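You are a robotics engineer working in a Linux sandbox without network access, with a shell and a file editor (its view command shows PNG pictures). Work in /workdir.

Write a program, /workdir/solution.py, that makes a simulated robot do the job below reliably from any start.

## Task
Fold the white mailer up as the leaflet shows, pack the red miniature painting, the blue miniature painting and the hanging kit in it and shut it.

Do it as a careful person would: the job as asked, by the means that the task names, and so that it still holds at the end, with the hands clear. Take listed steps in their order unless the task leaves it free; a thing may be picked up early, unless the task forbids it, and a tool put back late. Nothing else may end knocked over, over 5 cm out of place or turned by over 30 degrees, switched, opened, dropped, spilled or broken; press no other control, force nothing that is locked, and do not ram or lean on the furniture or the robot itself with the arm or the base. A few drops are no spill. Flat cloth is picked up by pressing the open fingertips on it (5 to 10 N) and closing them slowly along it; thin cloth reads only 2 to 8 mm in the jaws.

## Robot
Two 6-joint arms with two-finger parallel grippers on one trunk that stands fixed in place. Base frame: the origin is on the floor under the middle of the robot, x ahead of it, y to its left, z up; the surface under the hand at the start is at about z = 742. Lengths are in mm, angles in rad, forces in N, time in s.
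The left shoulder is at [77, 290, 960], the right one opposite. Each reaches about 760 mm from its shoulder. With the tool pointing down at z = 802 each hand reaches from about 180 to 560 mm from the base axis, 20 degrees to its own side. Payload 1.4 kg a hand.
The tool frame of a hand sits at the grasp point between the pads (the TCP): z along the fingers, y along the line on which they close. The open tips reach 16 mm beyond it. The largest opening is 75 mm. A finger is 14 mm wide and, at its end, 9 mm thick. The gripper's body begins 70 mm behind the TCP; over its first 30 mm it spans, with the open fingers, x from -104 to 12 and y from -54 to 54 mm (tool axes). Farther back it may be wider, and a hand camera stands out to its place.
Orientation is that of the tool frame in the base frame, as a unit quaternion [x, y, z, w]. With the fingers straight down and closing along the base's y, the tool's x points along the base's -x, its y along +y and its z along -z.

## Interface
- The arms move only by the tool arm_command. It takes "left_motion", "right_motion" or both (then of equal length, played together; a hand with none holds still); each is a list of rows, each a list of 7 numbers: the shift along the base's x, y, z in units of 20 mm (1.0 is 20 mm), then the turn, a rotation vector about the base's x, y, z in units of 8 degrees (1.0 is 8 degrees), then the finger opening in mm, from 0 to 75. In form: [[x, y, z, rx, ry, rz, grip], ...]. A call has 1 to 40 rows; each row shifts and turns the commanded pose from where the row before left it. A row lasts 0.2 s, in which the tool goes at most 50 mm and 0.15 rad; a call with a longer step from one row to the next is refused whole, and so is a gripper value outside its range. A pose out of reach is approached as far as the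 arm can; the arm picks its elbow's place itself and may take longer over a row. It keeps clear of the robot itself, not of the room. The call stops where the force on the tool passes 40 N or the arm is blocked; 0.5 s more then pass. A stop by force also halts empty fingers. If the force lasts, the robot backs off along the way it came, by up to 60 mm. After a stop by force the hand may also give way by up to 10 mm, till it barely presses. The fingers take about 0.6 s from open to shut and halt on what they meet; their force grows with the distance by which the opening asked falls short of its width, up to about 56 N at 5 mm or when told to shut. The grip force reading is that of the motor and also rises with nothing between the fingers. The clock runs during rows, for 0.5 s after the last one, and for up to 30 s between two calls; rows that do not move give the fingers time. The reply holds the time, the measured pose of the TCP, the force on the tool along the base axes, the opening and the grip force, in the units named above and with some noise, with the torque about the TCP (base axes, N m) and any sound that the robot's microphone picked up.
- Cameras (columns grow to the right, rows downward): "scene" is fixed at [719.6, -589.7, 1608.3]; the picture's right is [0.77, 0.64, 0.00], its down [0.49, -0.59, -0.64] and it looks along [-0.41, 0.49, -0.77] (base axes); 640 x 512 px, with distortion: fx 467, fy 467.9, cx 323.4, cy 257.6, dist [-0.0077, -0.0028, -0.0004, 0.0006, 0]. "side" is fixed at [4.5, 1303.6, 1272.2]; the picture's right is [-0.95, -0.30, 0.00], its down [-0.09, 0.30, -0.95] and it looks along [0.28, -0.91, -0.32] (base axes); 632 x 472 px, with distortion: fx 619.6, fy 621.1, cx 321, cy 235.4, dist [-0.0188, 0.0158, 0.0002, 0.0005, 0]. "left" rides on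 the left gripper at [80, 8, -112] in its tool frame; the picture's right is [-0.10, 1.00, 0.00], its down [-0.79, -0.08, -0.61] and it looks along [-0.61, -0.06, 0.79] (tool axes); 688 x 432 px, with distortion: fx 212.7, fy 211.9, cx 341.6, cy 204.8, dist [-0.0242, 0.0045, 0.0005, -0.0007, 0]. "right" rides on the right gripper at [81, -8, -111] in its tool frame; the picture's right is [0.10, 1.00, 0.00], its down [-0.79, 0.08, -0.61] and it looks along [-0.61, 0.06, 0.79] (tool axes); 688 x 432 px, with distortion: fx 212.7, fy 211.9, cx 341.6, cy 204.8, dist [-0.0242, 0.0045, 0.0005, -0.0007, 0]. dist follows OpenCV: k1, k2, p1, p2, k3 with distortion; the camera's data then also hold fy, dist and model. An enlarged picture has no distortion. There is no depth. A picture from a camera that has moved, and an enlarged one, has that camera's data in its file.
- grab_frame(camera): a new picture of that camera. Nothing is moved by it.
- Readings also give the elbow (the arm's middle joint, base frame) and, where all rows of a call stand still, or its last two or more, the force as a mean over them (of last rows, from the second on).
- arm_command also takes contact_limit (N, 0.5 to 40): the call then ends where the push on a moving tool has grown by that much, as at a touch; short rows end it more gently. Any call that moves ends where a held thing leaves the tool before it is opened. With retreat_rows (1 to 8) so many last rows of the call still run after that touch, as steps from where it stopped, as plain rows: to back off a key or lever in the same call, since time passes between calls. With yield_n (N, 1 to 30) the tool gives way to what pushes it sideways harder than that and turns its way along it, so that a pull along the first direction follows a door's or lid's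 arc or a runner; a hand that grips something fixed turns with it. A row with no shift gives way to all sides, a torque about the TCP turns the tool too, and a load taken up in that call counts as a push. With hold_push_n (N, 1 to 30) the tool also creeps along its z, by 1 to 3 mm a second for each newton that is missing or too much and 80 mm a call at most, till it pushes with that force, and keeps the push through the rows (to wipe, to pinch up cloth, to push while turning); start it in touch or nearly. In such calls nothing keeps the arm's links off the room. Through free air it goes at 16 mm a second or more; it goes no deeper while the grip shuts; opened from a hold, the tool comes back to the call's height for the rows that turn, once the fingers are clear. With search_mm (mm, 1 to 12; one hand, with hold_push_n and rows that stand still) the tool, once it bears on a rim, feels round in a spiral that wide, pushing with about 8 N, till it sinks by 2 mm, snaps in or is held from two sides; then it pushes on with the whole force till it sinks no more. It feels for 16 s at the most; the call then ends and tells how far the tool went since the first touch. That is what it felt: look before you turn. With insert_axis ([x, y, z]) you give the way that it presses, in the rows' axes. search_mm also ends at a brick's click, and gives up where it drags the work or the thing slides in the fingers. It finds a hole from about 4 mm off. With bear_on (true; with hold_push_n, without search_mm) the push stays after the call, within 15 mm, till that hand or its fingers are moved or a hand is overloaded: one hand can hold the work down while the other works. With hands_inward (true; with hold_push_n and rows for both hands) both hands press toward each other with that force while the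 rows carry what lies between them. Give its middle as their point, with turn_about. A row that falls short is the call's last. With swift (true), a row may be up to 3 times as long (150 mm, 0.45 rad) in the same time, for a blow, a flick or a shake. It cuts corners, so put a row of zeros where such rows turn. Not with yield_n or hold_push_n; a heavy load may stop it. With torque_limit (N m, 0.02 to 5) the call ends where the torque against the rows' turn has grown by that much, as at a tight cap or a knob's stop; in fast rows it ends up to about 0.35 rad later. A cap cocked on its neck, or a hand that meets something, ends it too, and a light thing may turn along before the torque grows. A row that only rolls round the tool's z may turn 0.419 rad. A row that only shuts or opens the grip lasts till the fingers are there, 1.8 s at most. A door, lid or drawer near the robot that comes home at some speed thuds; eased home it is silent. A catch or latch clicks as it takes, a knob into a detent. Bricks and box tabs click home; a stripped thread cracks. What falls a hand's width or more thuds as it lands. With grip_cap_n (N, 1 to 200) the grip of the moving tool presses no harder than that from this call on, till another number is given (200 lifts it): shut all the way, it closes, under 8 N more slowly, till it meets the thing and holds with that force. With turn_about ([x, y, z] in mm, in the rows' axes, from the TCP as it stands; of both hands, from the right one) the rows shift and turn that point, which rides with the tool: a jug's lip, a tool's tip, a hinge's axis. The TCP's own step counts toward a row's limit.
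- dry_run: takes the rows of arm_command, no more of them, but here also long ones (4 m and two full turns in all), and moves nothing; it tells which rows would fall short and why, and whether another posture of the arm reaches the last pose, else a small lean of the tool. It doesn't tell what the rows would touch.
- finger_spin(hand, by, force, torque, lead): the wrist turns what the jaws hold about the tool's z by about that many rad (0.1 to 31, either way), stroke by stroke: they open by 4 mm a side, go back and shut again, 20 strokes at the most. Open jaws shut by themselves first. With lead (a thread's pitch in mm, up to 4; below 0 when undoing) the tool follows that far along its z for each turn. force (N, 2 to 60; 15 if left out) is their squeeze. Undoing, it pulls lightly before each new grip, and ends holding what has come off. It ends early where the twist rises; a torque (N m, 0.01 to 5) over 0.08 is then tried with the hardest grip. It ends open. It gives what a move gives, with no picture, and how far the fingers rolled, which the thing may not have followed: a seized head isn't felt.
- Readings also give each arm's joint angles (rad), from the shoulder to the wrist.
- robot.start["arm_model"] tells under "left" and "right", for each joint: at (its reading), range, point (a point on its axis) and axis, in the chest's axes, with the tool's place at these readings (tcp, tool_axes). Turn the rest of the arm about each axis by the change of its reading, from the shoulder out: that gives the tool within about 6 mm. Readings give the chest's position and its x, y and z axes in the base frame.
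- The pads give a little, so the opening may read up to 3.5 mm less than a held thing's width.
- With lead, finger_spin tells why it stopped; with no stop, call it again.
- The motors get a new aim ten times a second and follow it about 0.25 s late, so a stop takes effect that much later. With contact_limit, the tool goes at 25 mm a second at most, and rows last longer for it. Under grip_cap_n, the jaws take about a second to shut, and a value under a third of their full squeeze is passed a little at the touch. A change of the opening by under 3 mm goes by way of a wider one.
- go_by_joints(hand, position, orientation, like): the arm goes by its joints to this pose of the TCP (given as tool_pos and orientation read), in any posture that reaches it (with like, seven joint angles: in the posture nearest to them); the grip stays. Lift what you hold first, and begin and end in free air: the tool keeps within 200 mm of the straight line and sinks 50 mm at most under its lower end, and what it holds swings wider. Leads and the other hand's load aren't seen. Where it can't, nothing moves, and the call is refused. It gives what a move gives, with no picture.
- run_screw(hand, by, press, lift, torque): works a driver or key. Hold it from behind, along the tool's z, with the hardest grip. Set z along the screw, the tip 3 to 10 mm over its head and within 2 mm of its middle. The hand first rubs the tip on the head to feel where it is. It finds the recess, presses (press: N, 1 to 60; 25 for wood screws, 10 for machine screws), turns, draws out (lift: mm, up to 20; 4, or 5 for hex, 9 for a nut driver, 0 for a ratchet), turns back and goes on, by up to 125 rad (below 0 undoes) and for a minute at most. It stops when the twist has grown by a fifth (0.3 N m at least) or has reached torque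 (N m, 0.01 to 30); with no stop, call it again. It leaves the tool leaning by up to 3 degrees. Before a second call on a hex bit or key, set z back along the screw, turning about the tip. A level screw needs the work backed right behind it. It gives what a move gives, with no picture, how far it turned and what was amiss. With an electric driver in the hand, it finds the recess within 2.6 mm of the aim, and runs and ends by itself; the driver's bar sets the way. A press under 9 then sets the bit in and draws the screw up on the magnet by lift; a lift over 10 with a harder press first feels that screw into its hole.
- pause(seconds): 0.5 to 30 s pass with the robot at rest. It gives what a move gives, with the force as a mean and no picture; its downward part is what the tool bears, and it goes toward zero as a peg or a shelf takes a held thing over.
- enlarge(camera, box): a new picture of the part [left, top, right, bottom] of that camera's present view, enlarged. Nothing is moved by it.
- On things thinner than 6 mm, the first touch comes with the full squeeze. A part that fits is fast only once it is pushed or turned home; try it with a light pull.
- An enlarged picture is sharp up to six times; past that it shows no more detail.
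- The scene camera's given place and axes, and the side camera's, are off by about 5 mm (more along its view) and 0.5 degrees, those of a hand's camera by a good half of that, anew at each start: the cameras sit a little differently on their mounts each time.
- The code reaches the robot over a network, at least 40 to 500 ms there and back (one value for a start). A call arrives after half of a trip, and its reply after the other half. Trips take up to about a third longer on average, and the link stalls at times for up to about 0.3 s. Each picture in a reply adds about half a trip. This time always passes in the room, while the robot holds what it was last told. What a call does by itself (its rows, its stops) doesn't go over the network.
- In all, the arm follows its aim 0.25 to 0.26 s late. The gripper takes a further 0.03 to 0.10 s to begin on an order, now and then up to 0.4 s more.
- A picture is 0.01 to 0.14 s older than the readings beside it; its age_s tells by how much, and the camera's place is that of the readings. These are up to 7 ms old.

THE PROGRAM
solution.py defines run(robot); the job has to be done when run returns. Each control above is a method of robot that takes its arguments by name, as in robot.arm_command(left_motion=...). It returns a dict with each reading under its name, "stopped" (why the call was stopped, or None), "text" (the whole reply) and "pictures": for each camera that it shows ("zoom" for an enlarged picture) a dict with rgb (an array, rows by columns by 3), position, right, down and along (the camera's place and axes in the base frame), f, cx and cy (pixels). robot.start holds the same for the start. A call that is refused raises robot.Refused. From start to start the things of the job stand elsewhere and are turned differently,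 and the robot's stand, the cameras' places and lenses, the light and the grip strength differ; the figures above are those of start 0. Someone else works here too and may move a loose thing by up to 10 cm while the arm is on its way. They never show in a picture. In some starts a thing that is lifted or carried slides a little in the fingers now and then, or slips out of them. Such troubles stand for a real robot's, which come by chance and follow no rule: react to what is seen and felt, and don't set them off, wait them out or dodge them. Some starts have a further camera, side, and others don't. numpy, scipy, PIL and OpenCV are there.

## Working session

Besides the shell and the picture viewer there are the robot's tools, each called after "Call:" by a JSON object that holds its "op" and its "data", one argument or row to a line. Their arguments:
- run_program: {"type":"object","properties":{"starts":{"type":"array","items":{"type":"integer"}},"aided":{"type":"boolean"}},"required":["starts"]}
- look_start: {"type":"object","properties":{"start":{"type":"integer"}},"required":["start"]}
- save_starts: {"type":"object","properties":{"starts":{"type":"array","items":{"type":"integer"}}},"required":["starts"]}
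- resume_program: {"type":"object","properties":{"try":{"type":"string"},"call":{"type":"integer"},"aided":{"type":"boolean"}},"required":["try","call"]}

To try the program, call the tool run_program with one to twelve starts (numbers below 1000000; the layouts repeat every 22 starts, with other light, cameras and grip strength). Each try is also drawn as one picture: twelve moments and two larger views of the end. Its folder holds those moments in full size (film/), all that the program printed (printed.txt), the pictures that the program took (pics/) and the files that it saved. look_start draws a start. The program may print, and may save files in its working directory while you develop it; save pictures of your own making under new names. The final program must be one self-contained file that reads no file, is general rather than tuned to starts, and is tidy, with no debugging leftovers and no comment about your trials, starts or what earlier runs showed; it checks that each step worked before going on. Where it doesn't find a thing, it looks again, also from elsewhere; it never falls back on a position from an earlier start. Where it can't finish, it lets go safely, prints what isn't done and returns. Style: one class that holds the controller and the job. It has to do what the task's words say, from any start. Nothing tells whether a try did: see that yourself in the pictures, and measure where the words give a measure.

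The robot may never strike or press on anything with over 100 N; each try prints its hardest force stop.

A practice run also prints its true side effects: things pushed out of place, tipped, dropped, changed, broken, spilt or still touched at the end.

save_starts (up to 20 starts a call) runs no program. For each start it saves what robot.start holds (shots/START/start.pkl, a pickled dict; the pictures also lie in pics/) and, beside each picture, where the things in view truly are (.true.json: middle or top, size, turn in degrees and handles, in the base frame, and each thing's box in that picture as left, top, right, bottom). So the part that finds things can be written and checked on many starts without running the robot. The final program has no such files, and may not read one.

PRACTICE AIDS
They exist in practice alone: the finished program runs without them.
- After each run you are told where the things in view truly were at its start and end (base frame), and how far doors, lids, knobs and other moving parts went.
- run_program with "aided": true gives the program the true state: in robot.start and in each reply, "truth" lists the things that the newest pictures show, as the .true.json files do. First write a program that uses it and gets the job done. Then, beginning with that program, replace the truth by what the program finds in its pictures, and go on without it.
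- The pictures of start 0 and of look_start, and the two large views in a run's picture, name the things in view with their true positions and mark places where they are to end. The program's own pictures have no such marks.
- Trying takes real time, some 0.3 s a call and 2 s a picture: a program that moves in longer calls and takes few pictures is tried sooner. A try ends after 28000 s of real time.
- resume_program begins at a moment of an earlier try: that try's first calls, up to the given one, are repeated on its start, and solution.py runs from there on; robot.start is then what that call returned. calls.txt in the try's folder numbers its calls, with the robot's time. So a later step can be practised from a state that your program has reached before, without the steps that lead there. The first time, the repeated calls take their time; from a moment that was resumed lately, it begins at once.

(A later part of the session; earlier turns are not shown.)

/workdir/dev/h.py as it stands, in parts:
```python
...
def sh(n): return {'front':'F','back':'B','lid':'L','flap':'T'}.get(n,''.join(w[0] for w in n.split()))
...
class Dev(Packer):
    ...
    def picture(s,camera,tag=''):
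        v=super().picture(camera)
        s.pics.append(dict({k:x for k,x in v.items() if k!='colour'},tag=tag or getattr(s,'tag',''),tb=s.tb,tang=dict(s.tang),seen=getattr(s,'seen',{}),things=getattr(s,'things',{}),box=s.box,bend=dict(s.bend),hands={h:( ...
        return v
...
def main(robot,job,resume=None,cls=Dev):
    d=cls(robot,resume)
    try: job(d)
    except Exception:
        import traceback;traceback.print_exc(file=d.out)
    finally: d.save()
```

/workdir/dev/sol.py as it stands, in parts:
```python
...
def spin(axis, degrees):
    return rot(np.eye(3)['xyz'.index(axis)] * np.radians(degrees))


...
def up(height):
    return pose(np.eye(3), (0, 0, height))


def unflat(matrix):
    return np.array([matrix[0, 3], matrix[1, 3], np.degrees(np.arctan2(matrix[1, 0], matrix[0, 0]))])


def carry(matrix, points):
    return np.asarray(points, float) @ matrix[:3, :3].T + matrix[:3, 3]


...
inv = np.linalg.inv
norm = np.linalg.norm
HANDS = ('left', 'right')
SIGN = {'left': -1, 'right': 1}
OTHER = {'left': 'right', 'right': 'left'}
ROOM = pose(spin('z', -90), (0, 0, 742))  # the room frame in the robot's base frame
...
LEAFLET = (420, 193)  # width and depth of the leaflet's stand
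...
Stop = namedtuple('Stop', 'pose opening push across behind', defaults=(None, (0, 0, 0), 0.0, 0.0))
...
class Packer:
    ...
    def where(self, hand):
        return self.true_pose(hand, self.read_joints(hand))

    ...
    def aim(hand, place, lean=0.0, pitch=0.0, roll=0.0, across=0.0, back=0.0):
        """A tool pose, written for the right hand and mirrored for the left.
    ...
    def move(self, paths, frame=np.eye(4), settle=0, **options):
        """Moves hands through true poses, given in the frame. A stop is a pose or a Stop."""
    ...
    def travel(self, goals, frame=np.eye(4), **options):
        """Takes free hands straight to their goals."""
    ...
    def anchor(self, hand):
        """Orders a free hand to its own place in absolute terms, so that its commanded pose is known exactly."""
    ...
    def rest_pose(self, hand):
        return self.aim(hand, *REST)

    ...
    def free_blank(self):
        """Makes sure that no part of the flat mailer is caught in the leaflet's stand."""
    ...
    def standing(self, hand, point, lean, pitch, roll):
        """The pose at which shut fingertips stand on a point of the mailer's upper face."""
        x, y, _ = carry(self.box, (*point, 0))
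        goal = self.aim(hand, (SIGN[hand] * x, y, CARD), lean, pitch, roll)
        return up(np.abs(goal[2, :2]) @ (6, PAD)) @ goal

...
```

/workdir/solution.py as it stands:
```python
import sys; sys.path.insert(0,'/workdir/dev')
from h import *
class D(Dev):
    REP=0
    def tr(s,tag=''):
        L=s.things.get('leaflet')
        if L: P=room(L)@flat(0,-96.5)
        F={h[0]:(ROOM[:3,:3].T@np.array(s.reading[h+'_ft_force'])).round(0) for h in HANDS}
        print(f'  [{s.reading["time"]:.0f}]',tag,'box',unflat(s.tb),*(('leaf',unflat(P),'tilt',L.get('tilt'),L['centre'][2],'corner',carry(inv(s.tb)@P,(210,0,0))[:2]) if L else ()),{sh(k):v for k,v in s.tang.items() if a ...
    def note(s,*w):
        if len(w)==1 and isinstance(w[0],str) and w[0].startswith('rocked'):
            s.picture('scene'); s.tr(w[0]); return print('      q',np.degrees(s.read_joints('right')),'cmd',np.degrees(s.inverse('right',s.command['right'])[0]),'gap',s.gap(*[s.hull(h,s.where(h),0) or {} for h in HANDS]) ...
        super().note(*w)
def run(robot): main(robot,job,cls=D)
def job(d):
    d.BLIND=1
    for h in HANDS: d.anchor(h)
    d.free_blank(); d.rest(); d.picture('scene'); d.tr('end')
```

```bash
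cd /workdir; for n in 086 087 088 089 090 091 092 093 094 095 096 097 098 099; do echo "$n: $(ls -d runs/${n}_* | sed 's/.*start//' | tr '\n' ' ') lines $(wc -l < $(ls -d runs/${n}_* | head -1)/solution.py)"; done; for d in runs/099_* runs/098_* ; do echo "== $d"; grep -E "leaflet|end|tip10|off|Failure|!!" $d/log.txt | sed 's/array//g' | cut -c1-170 | head -8; done
```

```text
086: 24  lines 6
087: 0 11 13 3 5 7 8 9  lines 6
088: 1 11 3 5  lines 6
089: 46 48 50 52 54 56 57 58 59 60 61 62  lines 6
090: 18 4  lines 25
091: 18 4  lines 18
092: 18 4  lines 18
093: 18 4  lines 33
094: 107 108 109 110 111 113 117 119 121 129 130 131  lines 1697
095: 111 121  lines 34
096: 18 4  lines 30
097: 18  lines 30
098: 18 40 62 84  lines 32
099: 106 26 40 62  lines 13
== runs/099_start106
   leaflet (([-376.9,  614.1,   -4.7]), ([-134.8,  202.4,    0. ])) 5
   !! 15 stopped in row 1 (right hand): the arm was blocked (hand on something outside); the commanded pose is now the measured one []
   !! 17 stopped in row 2 (right hand): the force on the tool passed its limit at 40 N (the readings are from after the stop); the commanded pose is now the measured one 
   leaflet (([-379. ,  636.5,   -6.6]), ([-158.3,  182.1,    0. ])) 0
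  [56] end box [-28. 419.  -7.] {}
== runs/099_start26
   leaflet (([-349.9,  618.7,    5.7]), ([-125.3,  182. ,    0. ])) 11
   !! 14 stopped in row 2 (right hand): the arm was blocked (hand on something outside); the commanded pose is now the measured one []
   !! 15 stopped in row 20 (right hand): the arm was blocked (hand on something outside); the commanded pose is now the measured one []
   !! 16 stopped in row 20 (right hand): the arm was blocked (hand on something outside); the commanded pose is now the measured one []
   !! 17 stopped in row 20 (right hand): the force on the tool passed its limit at 40 N (the readings are from after the stop); the commanded pose is now the measured one
   leaflet (([-299.6,  627.4,    2.6]), ([-64.8, 175.1,   0. ])) 66
   !! 31 None ['right hand out of reach, approached as far as the arm can: row 8 (row 8: the arm would meet the other arm; short by 25.0 mm and 0.052 rad)']
   !! 32 None ['right hand out of reach, approached as far as the arm can: row 1 (row 1: the arm would meet the other arm; short by 12.0 mm and 0.0 rad)']
== runs/099_start40
   leaflet (([-372.6,  614.9,   -5. ]), ([-134.6,  203.5,    0. ])) 4
   !! 13 stopped in row 6 (right hand): the force on the tool passed its limit at 40 N (the readings are from after the stop); the commanded pose is now the measured one 
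   !! 15 stopped in row 1 (right hand): the force on the tool passed its limit at 40 N (the readings are from after the stop); the commanded pose is now the measured one 
   leaflet (([-372. ,  634.2,   -5.2]), ([-179.2,  159.6,    0. ])) 0
  [51] end box [-34. 417. -17.] {}
== runs/099_start62
   leaflet (([-372.5,  612.4,   -4.8]), ([-135.1,  203.8,    0. ])) 4
   !! 14 stopped in row 2 (right hand): the force on the tool passed its limit at 40 N (the readings are from after the stop); the commanded pose is now the measured one 
   leaflet (([-365.4,  638. ,   -5.1]), ([-185.1,  121.6,    0. ])) 0
  [50] end box [-35. 441. -24.] {}
== runs/098_start18
   !! 23 stopped in row 2 (right hand): the force on the tool passed its limit at 40 N (the readings are from after the stop); the commanded pose is now the measured one 
[33] tip10 l:[-149.1  334.8  202.7] l38 p76 F[-2.  -6.1  1.9] w0.2 r:[-36.5  96.3  18.5] l29 p24 F[ 2.9 -2.6 17.7] w74.9
[37] off l:[-165.7  257.9  174. ] l31 p75 F[ 1.2  2.1 -1. ] w0.2 r:[-28.2  82.3  51. ] l26 p21 F[ 1.7 -0.5 -1.8] w75.0
== runs/098_start40
   !! 17 stopped in row 3 (right hand): the force on the tool passed its limit at 40 N (the readings are from after the stop); the commanded pose is now the measured one 
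   !! 21 stopped in row 2 (right hand): the arm was blocked (hand on something outside); the commanded pose is now the measured one []
   !! 25 stopped in row 2 (right hand): the force on the tool passed its limit at 40 N (the readings are from after the stop); the commanded pose is now the measured one 
   !! 27 stopped in row 21 (right hand): the arm was blocked (hand on something outside); the commanded pose is now the measured one []
[39] tip10 l:[-149.6  334.7  206. ] l35 p77 F[ 0.4 -0.8  0.2] w0.0 r:[-43.  106.9  27.1] l31 p26 F[-0.3  0.6 -0.1] w75.3
[45] off l:[-165.8  260.4  174.3] l27 p75 F[ 0.7  2.  -0.6] w0.0 r:[-27.1  79.8  49.8] l26 p20 F[ 3.9 -3.9 -2.8] w75.3
== runs/098_start62
   !! 23 stopped in row 2 (right hand): the arm was blocked (hand on something outside); the commanded pose is now the measured one []
   !! 25 stopped in row 20 (right hand): the arm was blocked (hand on something outside); the commanded pose is now the measured one []
[37] tip10 l:[-146.6  333.6  208.5] l38 p77 F[-0.2 -4.5  2.5] w0.0 r:[-35.   92.4  10.7] l28 p23 F[ 3.7 -3.5 16.6] w74.9
[41] off l:[-165.2  256.6  172. ] l30 p74 F[ 1.6  1.1 -1.6] w0.0 r:[-24.3  79.4  49. ] l25 p20 F[-0.1 -0.8 -1.1] w75.0
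== runs/098_start84
   !! 21 stopped in row 2 (right hand): the force on the tool passed its limit at 40 N (the readings are from after the stop); the commanded pose is now the measured one 
[32] tip10 l:[-143.9  363.1  244.5] l37 p77 F[-3.1 -8.6  1. ] w0.1 r:[-59.2 104.9  26.2] l33 p24 F[ 2.7 -0.4 19. ] w0.0
[35] off l:[-159.7  279.5  219.4] l29 p75 F[ 0.9  1.4 -0.3] w0.1 r:[-47.4  90.2  51.9] l30 p21 F[-0.4  0.8 -2. ] w0.0
```

```bash
cd /workdir; for n in 090 091 092 093 096; do echo "== $n"; sed -n '/^def job/,$p' runs/${n}_start4/solution.py | cut -c1-170 | head -14 | ([ $n = 093 -o $n = 096 ] && cat >/dev/null || cat); sed 's/array//g' runs/${n}_start4/log.txt | cut -c1-190 | grep -v "^   !!" | head -22; done; sed -n '/^PANELS/,/^GOODS/p' src/a_head.py | head -50
```

```text
== 090
def job(d):
    def st(tag):
        L=d.things.get('leaflet')
        print(tag,d.reading['time'],unflat(d.tb),L and {k:v for k,v in L.items() if k!='box'},{sh(k):v for k,v in d.tang.items() if abs(v)>.2})
    for h in HANDS: d.anchor(h)
    d.picture('left');d.picture('scene');st('0')
    d.box=d.tb
    X=carry(d.box,(-135,195,0))
    for tag,off,stance in (('a',(-10,-70,50),(0,25,0)),('b',(60,-20,45),(-30,10,-60))):
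        try:
            d.travel({'left':(d.aim('left',(-(X[0]+off[0]),X[1]+off[1],off[2]),*stance),75)})
        except Failure as e: print(e)
        v=d.picture('left',tag);st(tag)
        u=d.project(v,X);box=[int(b) for b in(u[0]-90,u[1]-60,u[0]+90,u[1]+60)]
0 1.8 [  8. 471.   2.] None {'lfe': 0.3, 'rfe': 0.4, 'lt': 0.4, 'li': 0.4, 'lbe': 0.3}
a 4.8 [  8. 474.   3.] {'name': 'leaflet', 'centre': [736.0, 282.0, 875.0], 'size': [420.0, 193.0, 265.0], 'yaw': -87.0, 'tilt': 0, 'foot_top_z': [742.0, 1007.0]} {'lfe': 0.6, 'rfe': 0.4, 'l
a place is out of reach of the left hand
b 4.8 [  8. 474.   3.] {'name': 'leaflet', 'centre': [735.0, 283.0, 875.0], 'size': [420.0, 193.0, 265.0], 'yaw': -87.0, 'tilt': 0, 'foot_top_z': [742.0, 1007.0]} {'lfe': 0.5, 'rfe': 0.4, 'l
    #6 scene L=1? | dM [0.2 6.  3. ] 
    #7 side L=1? | dM [0.2 6.  3. ] 
p 20.8 [  7. 490.   9.] None {'lfe': 0.3, 'rfe': -0.6, 'lt': 0.5, 'li': 0.4, 'lbe': 0.3, 'rbe': -0.6, 'B': 0.4, 'L': 1.2, 'T': -0.5}
p 31.8 [  1. 485.  10.] None {'lfe': 0.3, 'rfe': -0.5, 'lt': 0.5, 'li': 0.4, 'lbe': 0.3, 'rbe': -0.4, 'B': 0.4, 'L': 1.2, 'T': -0.5}
p 42.8 [ -5. 481.  11.] None {'lfe': 0.3, 'rfe': -0.4, 'lt': 0.5, 'li': 0.4, 'lo': 0.3, 'lbe': 0.4, 'rbe': -0.6, 'B': 0.4, 'L': 1.2, 'T': -0.5}
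== 091
def job(d):
    d.K=dict(X=(-60,120,20),size=600)
    d.BLIND=1
    for h in HANDS: d.anchor(h)
    d.free_blank()
    d.picture('scene');d.tr()
   calibrated 4 [1.7 3.1 1.8 7.9] [  1.3 466.2   2.9]
   leaflet [-320.  635.    2.] 0.76 16
        9.4 true box [  8. 477.   5.] {}
   draw [ 39.1 -51.9] 166.87 (np.float64(-152.95657822707534), np.float64(632.8284084724545))
[20] barred l:[-145.9  174.1   20.8] l17 p44 F[0.1 0.2 0.1] w0.0 r:[47.2  5.8 22.3] l0 p2 F[-2.   2.7  1.8] w0.0
      true leaflet [-285.6  636.9    5. ] 0
       barred 19.5 true box [ 12. 486.   8.] {'L': 1.2}
[22] pressed l:[-145.8  173.9   20.5] l17 p44 F[-0.3  0.2 -0.6] w0.0 r:[45.  11.4 23.6] l1 p3 F[-1.6  2.6 -0.3] w0.0
      true leaflet [-282.3  637.7    4. ] 0
       pressed 21.6 true box [ 15. 484.   7.] {'L': 1.3}
[25] drawn l:[-145.8  173.8   20.5] l17 p44 F[-1.  -0.1  0.6] w0.0 r:[49.4  2.2 22.3] l0 p1 F[-1.   0.8 -0.1] w0.0
      true leaflet [-271.3  637.7    4. ] 0
       drawn 24.6 true box [ 21. 479.   6.] {'L': 1.3}
[26] drawn l:[-145.8  173.8   20.4] l17 p44 F[-0.6  0.4  0.3] w0.0 r:[51.5 -1.1 22.6] l0 p0 F[-0.8  1.4 -0.4] w0.0
      true leaflet [-270.3  637.7    4. ] 0
       drawn 25.9 true box [ 22. 479.   6.] {'L': 1.2}
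[27] drawn l:[-145.6  173.9   20.6] l17 p44 F[0.  0.1 0.5] w0.0 r:[ 57.2 -11.5  21.3] l-0 p-0 F[0.3 0.3 0. ] w0.0
      true leaflet [-269.3  637.7    4. ] 0
       drawn 27.4 true box [ 23. 479.   6.] {'L': 1.2}
[29] drawn l:[-145.6  173.8   20.5] l17 p44 F[-0.3  0.5  0.5] w0.0 r:[ 63.9 -23.   20.2] l-0 p-1 F[-0.7  0.3 -0.9] w0.0
      true leaflet [-267.9  637.6    3. ] 0
       drawn 29.1 true box [ 24. 479.   6.] {'L': 1.2}
== 092
def job(d):
    d.K=dict(X=(-60,120,20),size=600)
    d.BLIND=1
    for h in HANDS: d.anchor(h)
    d.free_blank()
    d.picture('scene');d.tr()
   calibrated 2 [0.3 0.1] [  4.1 473.4   5.8]
   leaflet (([-290.3,  628.6,    5.3]), 63)
        7.8 true box [  8. 476.   4.] {}
   draw [ 67.9 -80.1] 173.69 (np.float64(-116.23514602889287), np.float64(632.5945331710669))
[16] pressed l:[-106.   171.5   28.9] l19 p43 F[ 0.3 -1.   1.4] w0.0 r:[53.4  3.4  3. ] l0 p0 F[ 3.5 -9.9  3.4] w0.0
       pressed 16.3 true box [ 11. 483.   7.] {'L': 1.3}
[18] felt l:[-107.   170.7   24.2] l19 p42 F[-2.5 -3.   0. ] w0.0 r:[49.5  7.3  2.9] l1 p1 F[ 0.6 -0.1  2.2] w0.0
       felt 17.5 true box [ 14. 481.   7.] {'L': 1.3}
[19] barred l:[-107.6  171.5   24.4] l19 p42 F[ 0.8  0.5 -0.5] w0.0 r:[47.2  9.2  2.7] l1 p2 F[-1.9  7.2  8.2] w0.0
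       barred 18.7 true box [ 18. 479.   6.] {'L': 1.2}
[20] drawn l:[-108.4  171.8   24.3] l19 p42 F[-0.7 -0.3  0.8] w0.0 r:[48.2 11.5  5.4] l1 p2 F[-1.6  1.6 -0.1] w0.0
       drawn 19.8 true box [ 19. 480.   6.] {'L': 1.4}
[21] drawn l:[-108.7  172.    24.4] l19 p42 F[ 0.2  2.1 -0.3] w0.0 r:[48.1 11.2  5.7] l2 p4 F[ 0.8  0.4 -0.9] w0.0
       drawn 21.1 true box [ 21. 479.   6.] {'L': 1.5}
[23] drawn l:[-109.2  172.4   24.5] l19 p42 F[ 0.7  0.8 -0.6] w0.0 r:[49.4 12.   6.9] l4 p8 F[-0.7  1.8  0.4] w0.0
       drawn 23.0 true box [ 24. 477.   6.] {'L': 1.3}
   calibrated 2 [0.3 0.1] [ 14.1 466.4   8.4]
   leaflet (([-335.1,  605.9,    6.3]), 15)
        34.1 true box [ 17. 470.   7.] {'L': 1.3}
   draw [ 59.5 -67.6] 179.84 (np.float64(-155.02673839622653), np.float64(613.8657100618881))
[43] pressed l:[-145.9  172.6   31.9] l22 p42 F[-0.2 -2.2  1.1] w0.0 r:[49.5  5.   5.3] l0 p1 F[-0.5 -0.   2.3] w0.0
      true leaflet [-276.6  615.9    5. ] 0
== 093
   calibrated 2 [0.3 0.1] [  4.3 473.7   6. ]
['left', 'right']
(0, 0, np.float64(-19.1086846281543))
[14] near l:[-106.4  152.3   22.3] l18 p49 F[ 0.3 -0.   0.6] w0.0 r:[65.7 20.5 77.3] l50 p3 F[-0.1 -2.9  1. ] w0.0
       near box [  8. 483.   7.] None {'L': 1.4}
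[18] pinned l:[-106.3  152.4   21.9] l18 p49 F[-0.4 -1.8  1. ] w0.0 r:[50.2 25.7  3.4] l47 p4 F[-2.4 -2.4 14.8] w0.0
       pinned box [ 12. 487.   7.] None {'lo': 1.0, 'L': 1.0}
[19] push5 l:[-105.8  155.9   21.5] l19 p49 F[ 0.6  2.4 -0.2] w0.0 r:[47.  28.6 12.5] l50 p5 F[-0.7 -3.6  0.8] w0.0
       push5 box [ 12. 489.   7.] None {'L': 1.6}
[22] push20 l:[-102.6  219.    51.7] l21 p53 F[-1.9 -6.5  2. ] w0.0 r:[49.3 33.  12.1] l49 p5 F[-0.5  0.2  2.9] w0.0
       push20 box [ 21. 506.   7.] None {'L': 1.0}
[24] push35 l:[-103.2  239.9   63.1] l23 p55 F[-3.4 -9.   3.4] w0.0 r:[49.2 33.1 12.1] l49 p5 F[ 2.3 -0.8  2.5] w0.0
       push35 box [ 25. 523.   8.] None {'L': 1.1}
[26] push50 l:[-104.2  251.7   69.5] l21 p55 F[-3.1 -8.9  4.6] w0.0 r:[49.1 32.8 12. ] l49 p5 F[-0.1 -0.9  2.4] w0.0
       push50 box [ 26. 531.   9.] None {'L': 1.0}
[27] pull l:[-104.   250.2   71.1] l20 p55 F[-0.1 -0.9 -0.2] w0.0 r:[50.5 33.2 14.1] l49 p5 F[-0.2  5.2 -0.4] w0.0
       pull box [ 25. 530.   8.] None {'L': 1.3}
[32] pull l:[-102.9  251.1   72.1] l21 p56 F[-0.4 -0.5  0.1] w0.0 r:[ 83.6 -13.9   3.2] l46 p2 F[ 5.   7.4 19.2] w0.0
       pull box [ 29. 527.   6.] ('leaf', ([-263.6,  679.9,    5. ]), 'corner', ([-65. , 178.9])) {'rfe': 0.9, 'L': 1.1}
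[33] pull l:[-100.9  251.7   73.5] l22 p56 F[ 0.5 -0.5  0. ] w0.0 r:[ 91.5 -29.7   2.9] l46 p3 F[-1.   8.4 16.2] w0.0
       pull box [ 30. 523.   4.] ('leaf', ([-257.9,  683.6,    3. ]), 'corner', ([-66.1, 176.7])) {'rfe': 0.9, 'L': 1.2}
[35] off l:[-107.7  151.3   55.7] l19 p48 F[ 0.4  2.  -1.1] w0.0 r:[ 73.6 -29.6  60.8] l49 p2 F[ 0.5  3.3 -2.5] w0.0
== 096
   calibrated 2 [0.3 0.1] [  4.3 473.    5.8]
(0, 0, np.float64(-13.59203067552188))
[13] near l:[-159.4   71.1  198.4] l5 p45 F[-1.1 -1.6 -1.1] w0.0 r:[-45.   30.1  78.4] l29 p22 F[ 5.7 -8.4  1.7] w0.0
       near box [  8. 482.   6.] None {'L': 1.3}
[16] pinned l:[-159.8   71.1  198.7] l5 p45 F[ 0.4  0.5 -0.4] w0.0 r:[-62.1  48.7  15.8] l30 p23 F[-0.4  1.7  0.7] w0.0
       pinned box [  8. 486.   7.] None {'L': 1.4}
[20] tip0 l:[-139.5  148.5  193.3] l2 p58 F[0.3 0.9 0.5] w0.0 r:[-52.2  41.8  14.2] l27 p22 F[-0.7  1.8  0.6] w0.0
       tip0 box [  9. 486.   8.] None {'L': 1.5}
[26] tip4 l:[-111.4  275.7  203.7] l19 p77 F[ 1.9  3.8 -0.7] w0.0 r:[-45.6  35.   12.1] l27 p20 F[-0.4  0.7  1.7] w0.0
       tip4 box [ 13. 483.   8.] None {'L': 1.3}
[30] tip8 l:[-102.   307.9  224.9] l40 p80 F[1.4 1.2 0.1] w0.0 r:[-43.3  28.5  13. ] l26 p19 F[-0.7  1.   0.6] w0.0
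       tip8 box [ 16. 506.   8.] None {'L': 1.3}
[33] tip12 l:[-99.4 319.6 226.7] l40 p80 F[-0.1  0.4  0.1] w0.0 r:[-40.9  25.2  13.5] l25 p19 F[-1.9  1.5 -0.7] w0.0
       tip12 box [ 18. 516.   9.] None {'L': 1.1}
[37] tip16 l:[-98.9 333.6 217.5] l36 p78 F[-1.1 -1.5 -0.3] w0.0 r:[-40.   20.4  12.5] l25 p18 F[-1.   1.9  1.7] w0.0
       tip16 box [ 18. 529.   9.] None {'L': 1.1}
[41] tip8 l:[-102.2  306.5  205.6] l29 p78 F[-1.7 -2.1  0.9] w0.0 r:[-37.9  24.4  12. ] l24 p19 F[-0.4  1.5  0.1] w0.0
       tip8 box [ 18. 529.   9.] None {'L': 1.1}
[44] tip0 l:[-109.7  278.6  176. ] l20 p77 F[-0.4 -1.  -0.1] w0.0 r:[-34.9  30.8  13.1] l24 p20 F[-0.3  2.8 -0.4] w0.0
       tip0 box [ 19. 528.   9.] ('leaf', ([-280.9,  672. ,    6. ]), 0, 'corner', ([-64. , 178.2])) {'L': 1.1}
[45] off l:[-110.8  279.2  176.6] l20 p77 F[0.3 0.7 0.3] w0.0 r:[-34.4  31.4  13.3] l24 p20 F[-1.  -0.7 -0.2] w0.0
       off box [ 18. 528.   9.] ('leaf', ([-282.9,  671. ,    6. ]), 0, 'corner', ([-65.1, 177.4])) {'L': 1.1}
PANELS = {
    'floor': (None, (0, 0), (1, 0), mirrored([(93.5, -56.5), (93.5, 56.5)])),
    'front': ('floor', (0, -56.5), (-1, 0), mirrored(
        [(0, -118.6), (5.4, -120), (9.6, -124), (11.1, -129.6), (90.3, -129.6), (90.3, -56.5)])),
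    'back': ('floor', (0, 56.5), (1, 0), mirrored([(90.3, 56.5), (90.3, 130.2)])),
    'lid': ('back', (0, 130), (1, 0), mirrored([(82.6, 130), (82.6, 240.5)])),
    'flap': ('lid', (0, 240.5), (1, 0), mirrored(
        [(77.3, 240.5), (77.3, 286.3), (76, 293), (71.3, 300.7), (64, 305.6), (55, 307.3)]))}
SIDE_PANELS = {
    'front ear': ('front', 90, [(90, -127.5), (117.5, -125.8), (142.2, -111.8), (142.2, -64.2), (138.3, -60.3),
                                (90, -60.3)]),
    'back ear': ('back', 90, [(90, 60.3), (138.3, 60.3), (142.2, 64.2), (142.2, 111.8), (117.5, 125.8), (90, 127.5)]),
    'outer': ('floor', 93.5, [(93.5, -58), (166.5, -58), (166.5, 58), (93.5, 58)]),
    'top': ('outer', 166.5, [(166.5, -53.7), (173, -53.7), (173, 53.7), (166.5, 53.7)]),
    'inner': ('top', 173, [(173, -53.5), (244, -50.7), (244, -41), (247, -38.5), (247, -21), (244, -18.5),
                           (244, 18.5), (247, 21), (247, 38.5), (244, 41), (244, 50.7), (173, 53.5)]),
    'wing': ('lid', 82.6, [(82.6, 132.8), (92.7, 134.3), (105, 139), (113, 144), (121, 150.6), (135, 164.8),
                           (146, 179.6), (145.8, 210.8), (82.6, 233.6)])}
PANELS.update({
    f'{hand} {name}': (f'{hand} {parent}' if parent in SIDE_PANELS else parent, (SIGN[hand] * crease, 0),
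                       (0, -SIGN[hand]), [(SIGN[hand] * x, y) for x, y in outline][::SIGN[hand]])
    for hand in HANDS for name, (parent, crease, outline) in SIDE_PANELS.items()})
LID_PANELS = ['lid', 'flap', 'left wing', 'right wing']

PLAY = {'front': (-4, 120), 'back': (40, 100), 'lid': (-12, 104), 'flap': (-12, 130), 'ear': (-76, 130),
        'outer': (-2, 94), 'top': (-2, 100), 'inner': (-2, 112), 'wing': (-8, 130)}  # the angles that creases may have

# Points on the card's edges in a view: panel, place in the blank, pixel, outward direction, and whether they are clear.
Contour = namedtuple('Contour', 'panels points pixels outward clear')

# The mailer as views show it: how well they bear it out, the share of its outline found, its pose and its creases.
Fit = namedtuple('Fit', 'evidence share box bend')

# A stop on a hand's way: pose, opening, the force to push with, and where that force acts
# (how far across the jaws, and how far behind the fingertips).
Stop = namedtuple('Stop', 'pose opening push across behind', defaults=(None, (0, 0, 0), 0.0, 0.0))

# What is packed, in this order: size, and colour (hue, its spread, least saturation).
GOODS = {'red miniature painting': ((75, 52, 16), (0, 16, 0.43)),
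```

```bash
cd /workdir; cat > dev/x108.py <<'EOF'
import sys; sys.path.insert(0,'/workdir/dev')
from h import *
HOLD,SIDE,H,FAR=9,2.0,235,9
class D(Dev):
    REP=0
    def tr(s,tag=''):
        print(f'  [{s.reading["time"]:.0f}]',tag,'box',unflat(s.tb),{sh(k):v for k,v in s.tang.items() if abs(v)>1.5},*[(ROOM[:3,:3].T@np.array(s.reading[h+'_ft_force'])).round(0) for h in HANDS],*[carry(s.where(h),(0,0,16)).round() for h in HANDS])
    def note(s,*w):
        if len(w)==1 and isinstance(w[0],str) and w[0].startswith('rocked'):
            s.picture('scene'); return s.tr(w[0])
        super().note(*w)
    def rock_leaflet(self, leaflet, points, farthest):
        clamp = carry(leaflet, (*points[points[:, 1] < points[:, 1].min() + 15].mean(0), 0))
        hand, along = HANDS[int(leaflet[0, 3] > 0)], np.clip(carry(inv(leaflet), clamp)[0], -170, 170)
        spot = carry(inv(self.box), clamp)[:2]
        goal = self.standing(OTHER[hand], spot * 110 / norm(spot), 35, 20, 45)
        def rocked(angle, push=0, off=0):
            x, y, z = carry(leaflet, spin('x', -angle) @ (along+SIGN[hand]*SIDE*angle, .486*H - LEAFLET[1] - off, H) + (0, LEAFLET[1], 0))
            return Stop(self.aim(hand, (SIGN[hand] * x, y, z), 5, 78, 90), 0, (SIGN[hand]*push/2, push, 0))
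        self.travel({hand: rocked(0, 0, 35)})
        self.travel({OTHER[hand]: (up(50) @ goal, 0)})
        self.move({OTHER[hand]: [up(-6) @ goal, Stop(goal, None, (0, 0, -HOLD))]}, step=12)
        for angle in np.arange(0, farthest + 1, 1.5):
            push = min(4.5, 1 + angle)
            self.move({hand: rocked(angle, push), OTHER[hand]: Stop(goal, None, (-SIGN[hand]*push/2, -push, -HOLD))}, step=6)
            self.note(f'rocked {angle:.1f}')
        self.move({hand: [rocked(farthest / 2), rocked(0, 0, 35)], OTHER[hand]: [goal, up(60) @ goal]}, step=15)
        self.travel({OTHER[hand]: (self.rest_pose(OTHER[hand]), 75)})
def run(robot): main(robot,job,cls=D)
def job(d):
    d.BLIND=1
    for h in HANDS: d.anchor(h)
    try: d.free_blank()
    except Failure as e: print('FAIL')
EOF
cp dev/x108.py solution.py; cat > dev/rl.sh <<'EOF'
for d in /workdir/runs/$1_*; do echo "== $d"; sed 's/array//g; s/; the commanded.*//; s/(the readings.*//' $d/log.txt | grep -v calibrated | cut -c1-170 | head -${2:-40}; done
EOF
```

```text
(no output)
```

Call:
{"op": "run_program", "data": {
  "starts": [194,62,84],
  "aided": true
}}

```text
start 194: the program ran to its end; ended at 75 s after 37 calls; force stops 0; side effects: none; picture: runs/108_start194/film.png
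truly, at the start (base frame, mm): white mailer middle [414.0, 9.0, 743.0], turned -85.0 degrees; red miniature painting middle [258.0, 377.0, 750.0], turned 145.0 degrees; white mailer inside top [418.0, 10.0, 745.0], turned -85.0 degrees; blue miniature painting middle [290.0, 258.0, 750.0], turned 162.0 degrees; hanging kit middle [423.0, -422.0, 750.0], turned -80.0 degrees; white mailer left front ear middle [313.0, 116.0, 744.0], turned to 0.3 degrees (shut 90.0, open 0.0); white mailer right front ear middle [333.0, -113.0, 744.0], turned to 0.3 degrees (shut 90.0, open 0.0); white mailer left wall top middle [399.0, 179.0, 744.0], turned to -0.0 degrees (shut 90.0, open 0.0); white mailer left outer wall middle [403.0, 139.0, 744.0], turned to 0.1 degrees (shut 90.0, open 0.0); white mailer left inner wall middle [396.0, 218.0, 744.0], turned to 0.1 degrees (shut 90.0, open 0.0); white mailer front wall middle [321.0, 1.0, 744.0], turned to 0.1 degrees (shut 90.0, open 0.0); white mailer right outer wall middle [425.0, -120.0, 744.0], turned to 0.0 degrees (shut 90.0, open 0.0); white mailer right wall top middle [429.0, -160.0, 744.0], turned to 0.1 degrees (shut 90.0, open 0.0); white mailer right inner wall middle [432.0, -199.0, 744.0], turned to 0.2 degrees (shut 90.0, open 0.0); white mailer left back ear middle [495.0, 132.0, 744.0], turned to 0.4 degrees (shut 90.0, open 0.0); white mailer right back ear middle [515.0, -97.0, 744.0], turned to 0.4 degrees (shut 90.0, open 0.0)
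truly, at the end (base frame, mm): white mailer middle [428.0, 35.0, 743.0], turned -104.0 degrees; red miniature painting middle [258.0, 377.0, 750.0], turned 145.0 degrees; white mailer inside top [432.0, 34.0, 745.0], turned -104.0 degrees; blue miniature painting middle [290.0, 258.0, 750.0], turned 162.0 degrees; hanging kit middle [423.0, -422.0, 750.0], turned -80.0 degrees; white mailer left front ear middle [367.0, 168.0, 744.0], turned to 0.3 degrees (shut 90.0, open 0.0); white mailer left outer wall middle [459.0, 161.0, 744.0], turned to 0.0 degrees (shut 90.0, open 0.0); white mailer left wall top middle [469.0, 200.0, 744.0], turned to -0.0 degrees (shut 90.0, open 0.0); white mailer right inner wall middle [378.0, -168.0, 744.0], turned to 0.2 degrees (shut 90.0, open 0.0); white mailer right wall top middle [387.0, -130.0, 744.0], turned to 0.1 degrees (shut 90.0, open 0.0); white mailer left inner wall middle [478.0, 238.0, 744.0], turned to 0.0 degrees (shut 90.0, open 0.0); white mailer right outer wall middle [397.0, -92.0, 744.0], turned to 0.0 degrees (shut 90.0, open 0.0); white mailer front wall middle [338.0, 57.0, 744.0], turned to 0.1 degrees (shut 90.0, open 0.0); white mailer right back ear middle [489.0, -99.0, 744.0], turned to 0.3 degrees (shut 90.0, open 0.0); white mailer left back ear middle [545.0, 125.0, 744.0], turned to 0.4 degrees (shut 90.0, open 0.0); white mailer right front ear middle [312.0, -55.0, 744.0], turned to 0.3 degrees (shut 90.0, open 0.0)
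truly, parts that move: white mailer left front ear turns from 90 (shut) to 0 (open) degrees: 0.3 at the start, 0.3 to 0.3 on the way, 0.3 at the end; white mailer right front ear turns from 90 (shut) to 0 (open) degrees: 0.3 at the start, 0.3 to 0.3 on the way, 0.3 at the end; white mailer left wall top turns from 90 (shut) to 0 (open) degrees: -0 at the start, -0 to -0 on the way, -0 at the end; white mailer left outer wall turns from 90 (shut) to 0 (open) degrees: 0.1 at the start, 0 to 0.1 on the way, 0 at the end; white mailer left inner wall turns from 90 (shut) to 0 (open) degrees: 0.1 at the start, 0 to 0.1 on the way, 0 at the end; white mailer front wall turns from 90 (shut) to 0 (open) degrees: 0.1 at the start, 0.1 to 0.1 on the way, 0.1 at the end; white mailer right outer wall turns from 90 (shut) to 0 (open) degrees: 0 at the start, 0 to 0 on the way, 0 at the end; white mailer right wall top turns from 90 (shut) to 0 (open) degrees: 0.1 at the start, 0.1 to 0.1 on the way, 0.1 at the end

start 62: the program ran to its end; ended at 66 s after 37 calls; force stops 0; side effects: none; picture: runs/108_start62/film.png
truly, at the start (base frame, mm): white mailer middle [412.0, 7.0, 743.0], turned -85.0 degrees; red miniature painting middle [258.0, 377.0, 750.0], turned 145.0 degrees; white mailer inside top [416.0, 8.0, 745.0], turned -85.0 degrees; blue miniature painting middle [290.0, 258.0, 750.0], turned 162.0 degrees; hanging kit middle [423.0, -422.0, 750.0], turned -80.0 degrees; white mailer right front ear middle [331.0, -115.0, 744.0], turned to 0.3 degrees (shut 90.0, open 0.0); white mailer left inner wall middle [395.0, 216.0, 743.0], turned to 0.0 degrees (shut 90.0, open 0.0); white mailer front wall middle [320.0, -1.0, 744.0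], turned to 0.1 degrees (shut 90.0, open 0.0); white mailer left wall top middle [398.0, 176.0, 743.0], turned to -0.0 degrees (shut 90.0, open 0.0); white mailer left outer wall middle [402.0, 137.0, 743.0], turned to 0.0 degrees (shut 90.0, open 0.0); white mailer left front ear middle [311.0, 114.0, 744.0], turned to 0.5 degrees (shut 90.0, open 0.0); white mailer right outer wall middle [423.0, -122.0, 743.0], turned to 0.0 degrees (shut 90.0, open 0.0); white mailer right wall top middle [427.0, -162.0, 744.0], turned to 0.0 degrees (shut 90.0, open 0.0); white mailer right inner wall middle [430.0, -201.0, 744.0], turned to 0.1 degrees (shut 90.0, open 0.0); white mailer left back ear middle [494.0, 130.0, 744.0], turned to 0.4 degrees (shut 90.0, open 0.0); white mailer right back ear middle [513.0, -100.0, 744.0], turned to 0.4 degrees (shut 90.0, open 0.0)
truly, at the end (base frame, mm): white mailer middle [416.0, 43.0, 743.0], turned -112.0 degrees; red miniature painting middle [258.0, 377.0, 750.0], turned 145.0 degrees; white mailer inside top [420.0, 42.0, 745.0], turned -112.0 degrees; blue miniature painting middle [290.0, 258.0, 750.0], turned 162.0 degrees; hanging kit middle [423.0, -422.0, 750.0], turned -80.0 degrees; white mailer left front ear middle [374.0, 184.0, 744.0], turned to 0.4 degrees (shut 90.0, open 0.0); white mailer left outer wall middle [465.0, 164.0, 743.0], turned to -0.0 degrees (shut 90.0, open 0.0); white mailer left wall top middle [480.0, 201.0, 744.0], turned to 0.1 degrees (shut 90.0, open 0.0); white mailer right inner wall middle [338.0, -150.0, 743.0], turned to 0.0 degrees (shut 90.0, open 0.0); white mailer left inner wall middle [495.0, 237.0, 744.0], turned to 0.1 degrees (shut 90.0, open 0.0); white mailer right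 wall top middle [352.0, -114.0, 744.0], turned to -0.0 degrees (shut 90.0, open 0.0); white mailer right back ear middle [458.0, -98.0, 744.0], turned to 0.6 degrees (shut 90.0, open 0.0); white mailer front wall middle [330.0, 78.0, 744.0], turned to 0.0 degrees (shut 90.0, open 0.0); white mailer right outer wall middle [367.0, -77.0, 744.0], turned to 0.0 degrees (shut 90.0, open 0.0); white mailer left back ear middle [544.0, 116.0, 744.0], turned to 0.9 degrees (shut 90.0, open 0.0); white mailer right lid wing middle [546.0, -127.0, 744.0], turned to 0.0 degrees (shut 90.0, open 0.0)
truly, parts that move: white mailer right front ear turns from 90 (shut) to 0 (open) degrees: 0.3 at the start, 0.3 to 0.3 on the way, 0.3 at the end; white mailer left inner wall turns from 90 (shut) to 0 (open) degrees: 0 at the start, -0.3 to 0.1 on the way, 0.1 at the end; white mailer front wall turns from 90 (shut) to 0 (open) degrees: 0.1 at the start, -0 to 0.1 on the way, 0 at the end; white mailer left wall top turns from 90 (shut) to 0 (open) degrees: -0 at the start, -0.3 to 0.1 on the way, 0.1 at the end; white mailer left outer wall turns from 90 (shut) to 0 (open) degrees: 0 at the start, 0 to 0.5 on the way, -0 at the end; white mailer left front ear turns from 90 (shut) to 0 (open) degrees: 0.5 at the start, 0.4 to 0.5 on the way, 0.4 at the end; white mailer right outer wall turns from 90 (shut) to 0 (open) degrees: 0 at the start, 0 to 0.1 on the way, 0 at the end; white mailer right wall top turns from 90 (shut) to 0 (open) degrees: 0 at the start, 0 to 0 on the way, -0 at the end

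start 84: the program ran to its end; ended at 63 s after 37 calls; force stops 0; side effects: none; picture: runs/108_start84/film.png
truly, at the start (base frame, mm): white mailer middle [413.0, 8.0, 744.0], turned -85.0 degrees; red miniature painting middle [258.0, 377.0, 750.0], turned 145.0 degrees; white mailer inside top [417.0, 9.0, 745.0], turned -85.0 degrees; blue miniature painting middle [290.0, 258.0, 750.0], turned 162.0 degrees; hanging kit middle [423.0, -422.0, 750.0], turned -80.0 degrees; white mailer right front ear middle [333.0, -115.0, 744.0], turned to 0.3 degrees (shut 90.0, open 0.0); white mailer front wall middle [321.0, 0.0, 744.0], turned to 0.2 degrees (shut 90.0, open 0.0); white mailer right outer wall middle [425.0, -121.0, 744.0], turned to 0.0 degrees (shut 90.0, open 0.0); white mailer right wall top middle [429.0, -161.0, 744.0], turned to 0.0 degrees (shut 90.0, open 0.0); white mailer right inner wall middle [432.0, -200.0, 744.0], turned to 0.1 degrees (shut 90.0, open 0.0); white mailer left front ear middle [311.0, 114.0, 744.0], turned to 0.4 degrees (shut 90.0, open 0.0); white mailer left wall top middle [397.0, 177.0, 744.0], turned to -0.0 degrees (shut 90.0, open 0.0); white mailer left outer wall middle [401.0, 138.0, 744.0], turned to 0.0 degrees (shut 90.0, open 0.0); white mailer right back ear middle [515.0, -98.0, 744.0], turned to 0.5 degrees (shut 90.0, open 0.0); white mailer left inner wall middle [394.0, 216.0, 744.0], turned to 0.0 degrees (shut 90.0, open 0.0); white mailer back wall middle [506.0, 17.0, 743.0], turned to 0.0 degrees (shut 90.0, open 0.0)
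truly, at the end (base frame, mm): white mailer middle [424.0, 26.0, 744.0], turned -93.0 degrees; red miniature painting middle [258.0, 377.0, 750.0], turned 145.0 degrees; white mailer inside top [428.0, 26.0, 745.0], turned -93.0 degrees; blue miniature painting middle [290.0, 258.0, 750.0], turned 162.0 degrees; hanging kit middle [423.0, -422.0, 750.0], turned -80.0 degrees; white mailer left wall top middle [433.0, 196.0, 744.0], turned to 0.0 degrees (shut 90.0, open 0.0); white mailer right inner wall middle [413.0, -183.0, 744.0], turned to 0.0 degrees (shut 90.0, open 0.0); white mailer left outer wall middle [431.0, 156.0, 744.0], turned to 0.0 degrees (shut 90.0, open 0.0); white mailer left inner wall middle [435.0, 235.0, 744.0], turned to -0.0 degrees (shut 90.0, open 0.0); white mailer right wall top middle [415.0, -143.0, 744.0], turned to -0.0 degrees (shut 90.0, open 0.0); white mailer left front ear middle [338.0, 146.0, 744.0], turned to 0.3 degrees (shut 90.0, open 0.0); white mailer right outer wall middle [417.0, -104.0, 744.0], turned to 0.0 degrees (shut 90.0, open 0.0); white mailer right front ear middle [326.0, -84.0, 744.0], turned to 0.4 degrees (shut 90.0, open 0.0); white mailer left back ear middle [521.0, 136.0, 744.0], turned to 1.0 degrees (shut 90.0, open 0.0); white mailer right back ear middle [509.0, -94.0, 744.0], turned to 1.0 degrees (shut 90.0, open 0.0); white mailer front wall middle [331.0, 31.0, 744.0], turned to -0.0 degrees (shut 90.0, open 0.0)
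truly, parts that move: white mailer right front ear turns from 90 (shut) to 0 (open) degrees: 0.3 at the start, 0.3 to 0.4 on the way, 0.4 at the end; white mailer front wall turns from 90 (shut) to 0 (open) degrees: 0.2 at the start, -0 to 0.2 on the way, -0 at the end; white mailer right outer wall turns from 90 (shut) to 0 (open) degrees: 0 at the start, 0 to 0.1 on the way, 0 at the end; white mailer right wall top turns from 90 (shut) to 0 (open) degrees: 0 at the start, 0 to 0 on the way, -0 at the end; white mailer right inner wall turns from 90 (shut) to 0 (open) degrees: 0.1 at the start, 0 to 0.1 on the way, 0 at the end; white mailer left front ear turns from 90 (shut) to 0 (open) degrees: 0.4 at the start, 0.3 to 0.4 on the way, 0.3 at the end; white mailer left wall top turns from 90 (shut) to 0 (open) degrees: -0 at the start, -0.2 to -0 on the way, 0 at the end; white mailer left outer wall turns from 90 (shut) to 0 (open) degrees: 0 at the start, 0 to 0.2 on the way, 0 at the end
```

```bash
bash /workdir/dev/rl.sh 108
```

```text
== /workdir/runs/108_start194
   leaflet (([-377.6,  613.5,   -4.4]), ([-134.4,  203. ,    0. ])) 2 9.4
  [23] rocked 0.0 box [-15. 419.   5.] {'L': 3.8} [-1. -5. -0.] [ 2. -3. 17.] [-207.  715.  227.] [-85. 505.  30.]
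  [25] rocked 1.5 box [-15. 419.   5.] {'L': 3.7} [ 0. -3. -1.] [ 5. -4. 17.] [-212.  722.  233.] [-84. 503.  29.]
   !! 17 stopped in row 3 (right hand): the arm was blocked (hand on something outside)
  [28] rocked 3.0 box [-15. 420.   5.] {'L': 3.5} [0. 0. 0.] [ 1.  1. -1.] [-221.  729.  235.] [-90. 510.  38.]
   !! 19 stopped in row 26 (right hand): the arm was blocked (hand on something outside)
  [35] rocked 4.5 box [-16. 421.   5.] {'L': 3.2} [ 0.  2. -0.] [-2.  1. -1.] [-225.  736.  237.] [-90. 510.  38.]
   !! 21 stopped in row 26 (right hand): the arm was blocked (hand on something outside)
  [42] rocked 6.0 box [-17. 422.   5.] {'L': 3.1} [1. 1. 0.] [-1.  1. -1.] [-229.  741.  241.] [-90. 510.  38.]
   !! 23 stopped in row 26 (right hand): the arm was blocked (hand on something outside)
  [49] rocked 7.5 box [-21. 425.   4.] {'L': 2.9} [1. 0. 0.] [-1.  1. -1.] [-226.  748.  243.] [-89. 508.  37.]
   !! 25 stopped in row 25 (right hand): the arm was blocked (hand on something outside)
  [56] rocked 9.0 box [-38. 432. -14.] {} [0. 1. 1.] [-1.  1. -1.] [-237.  756.  241.] [-89. 510.  38.]
   leaflet (([-383.3,  634. ,   -6.7]), ([-173.5,  151.2,    0. ])) 0 
== /workdir/runs/108_start62
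   leaflet (([-372.3,  612. ,   -4.7]), ([-134.9,  204.1,    0. ])) 2 8.5
  [20] rocked 0.0 box [-12. 415.   4.] {'L': 4.1} [-1. -6.  4.] [ 0. -2. 11.] [-196.  713.  237.] [-77. 494.  13.]
   !! 15 stopped in row 3 (right hand): the arm was blocked (hand on something outside)
  [22] rocked 1.5 box [-14. 415.   2.] {'L': 3.7} [1. 2. 1.] [1. 0. 0.] [-200.  721.  245.] [-82. 502.  25.]
   !! 17 stopped in row 23 (right hand): the arm was blocked (hand on something outside)
  [28] rocked 3.0 box [-17. 418.   1.] {'L': 3.3} [0. 0. 0.] [ 0.  1. -0.] [-207.  727.  248.] [-79. 498.  19.]
   !! 19 stopped in row 23 (right hand): the arm was blocked (hand on something outside)
  [34] rocked 4.5 box [-42. 416. -22.] {} [ 1.  2. -0.] [-2.  4. -2.] [-215.  736.  249.] [-79. 498.  20.]
   !! 21 stopped in row 23 (right hand): the arm was blocked (hand on something outside)
  [40] rocked 6.0 box [-42. 416. -22.] {} [ 0. -0. -1.] [0. 0. 0.] [-218.  742.  251.] [-77. 496.  19.]
   !! 23 stopped in row 22 (right hand): the arm was blocked (hand on something outside)
  [46] rocked 7.5 box [-42. 416. -22.] {} [0. 1. 0.] [ 0.  0. -0.] [-221.  748.  254.] [-76. 495.  18.]
   !! 25 stopped in row 22 (right hand): the arm was blocked (hand on something outside)
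  [52] rocked 9.0 box [-43. 416. -22.] {} [-0.  1. -0.] [ 1.  0. -0.] [-222.  753.  256.] [-75. 495.  19.]
   leaflet (([-366.2,  648.3,   -6.2]), ([-183.8,  160.8,    0. ])) 0 
== /workdir/runs/108_start84
   leaflet (([-375. ,  613.6,   -4.8]), ([-134.9,  202.9,    0. ])) 2 9.55
  [19] rocked 0.0 box [-13. 418.   5.] {'L': 3.9} [-2. -4.  1.] [ 3. -3. 17.] [-201.  713.  229.] [-83. 497.  26.]
  [21] rocked 1.5 box [-14. 418.   5.] {'L': 4.2} [-0. -4.  1.] [ 5. -6. 19.] [-206.  721.  237.] [-83. 496.  25.]
   !! 17 stopped in row 3 (right hand): the arm was blocked (hand on something outside)
  [23] rocked 3.0 box [-16. 419.   4.] {'L': 3.6} [ 0.  1. -0.] [ 0.  2. -0.] [-209.  728.  246.] [-89. 504.  35.]
   !! 19 stopped in row 26 (right hand): the arm was blocked (hand on something outside)
  [29] rocked 4.5 box [-20. 423.   3.] {'L': 3.2} [-0.  2. -0.] [-0.  1. -0.] [-214.  736.  250.] [-87. 502.  33.]
   !! 21 stopped in row 25 (right hand): the arm was blocked (hand on something outside)
  [35] rocked 6.0 box [-21. 427.   2.] {'L': 3.0} [ 0.  1. -0.] [-0.  2. -1.] [-217.  742.  250.] [-87. 502.  33.]
   !! 23 stopped in row 25 (right hand): the arm was blocked (hand on something outside)
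  [42] rocked 7.5 box [-29. 427.  -3.] {} [ 1.  0. -0.] [-0.  0. -1.] [-223.  749.  251.] [-87. 501.  32.]
   !! 25 stopped in row 25 (right hand): the arm was blocked (hand on something outside)
  [48] rocked 9.0 box [-29. 427.  -3.] {} [-0.  2. -0.] [-1.  2. -2.] [-226.  755.  253.] [-88. 503.  33.]
   leaflet (([-378.6,  650. ,   -8.6]), ([-149. ,  194.7,    0. ])) 0 
```

```bash
cd /workdir; python3 - <<'EOF'
s=open('dev/x108.py').read()
s=s.replace("HOLD,SIDE,H,FAR=9,2.0,235,9","HOLD,SIDE,H,FAR=9,3.0,235,9")
s=s.replace("OTHER[hand]: Stop(goal, None, (-SIGN[hand]*push/2, -push, -HOLD))}, step=6)","}, step=3)")
open('dev/x108.py','w').write(s)
EOF
cp dev/x108.py solution.py
```

```text
(no output)
```

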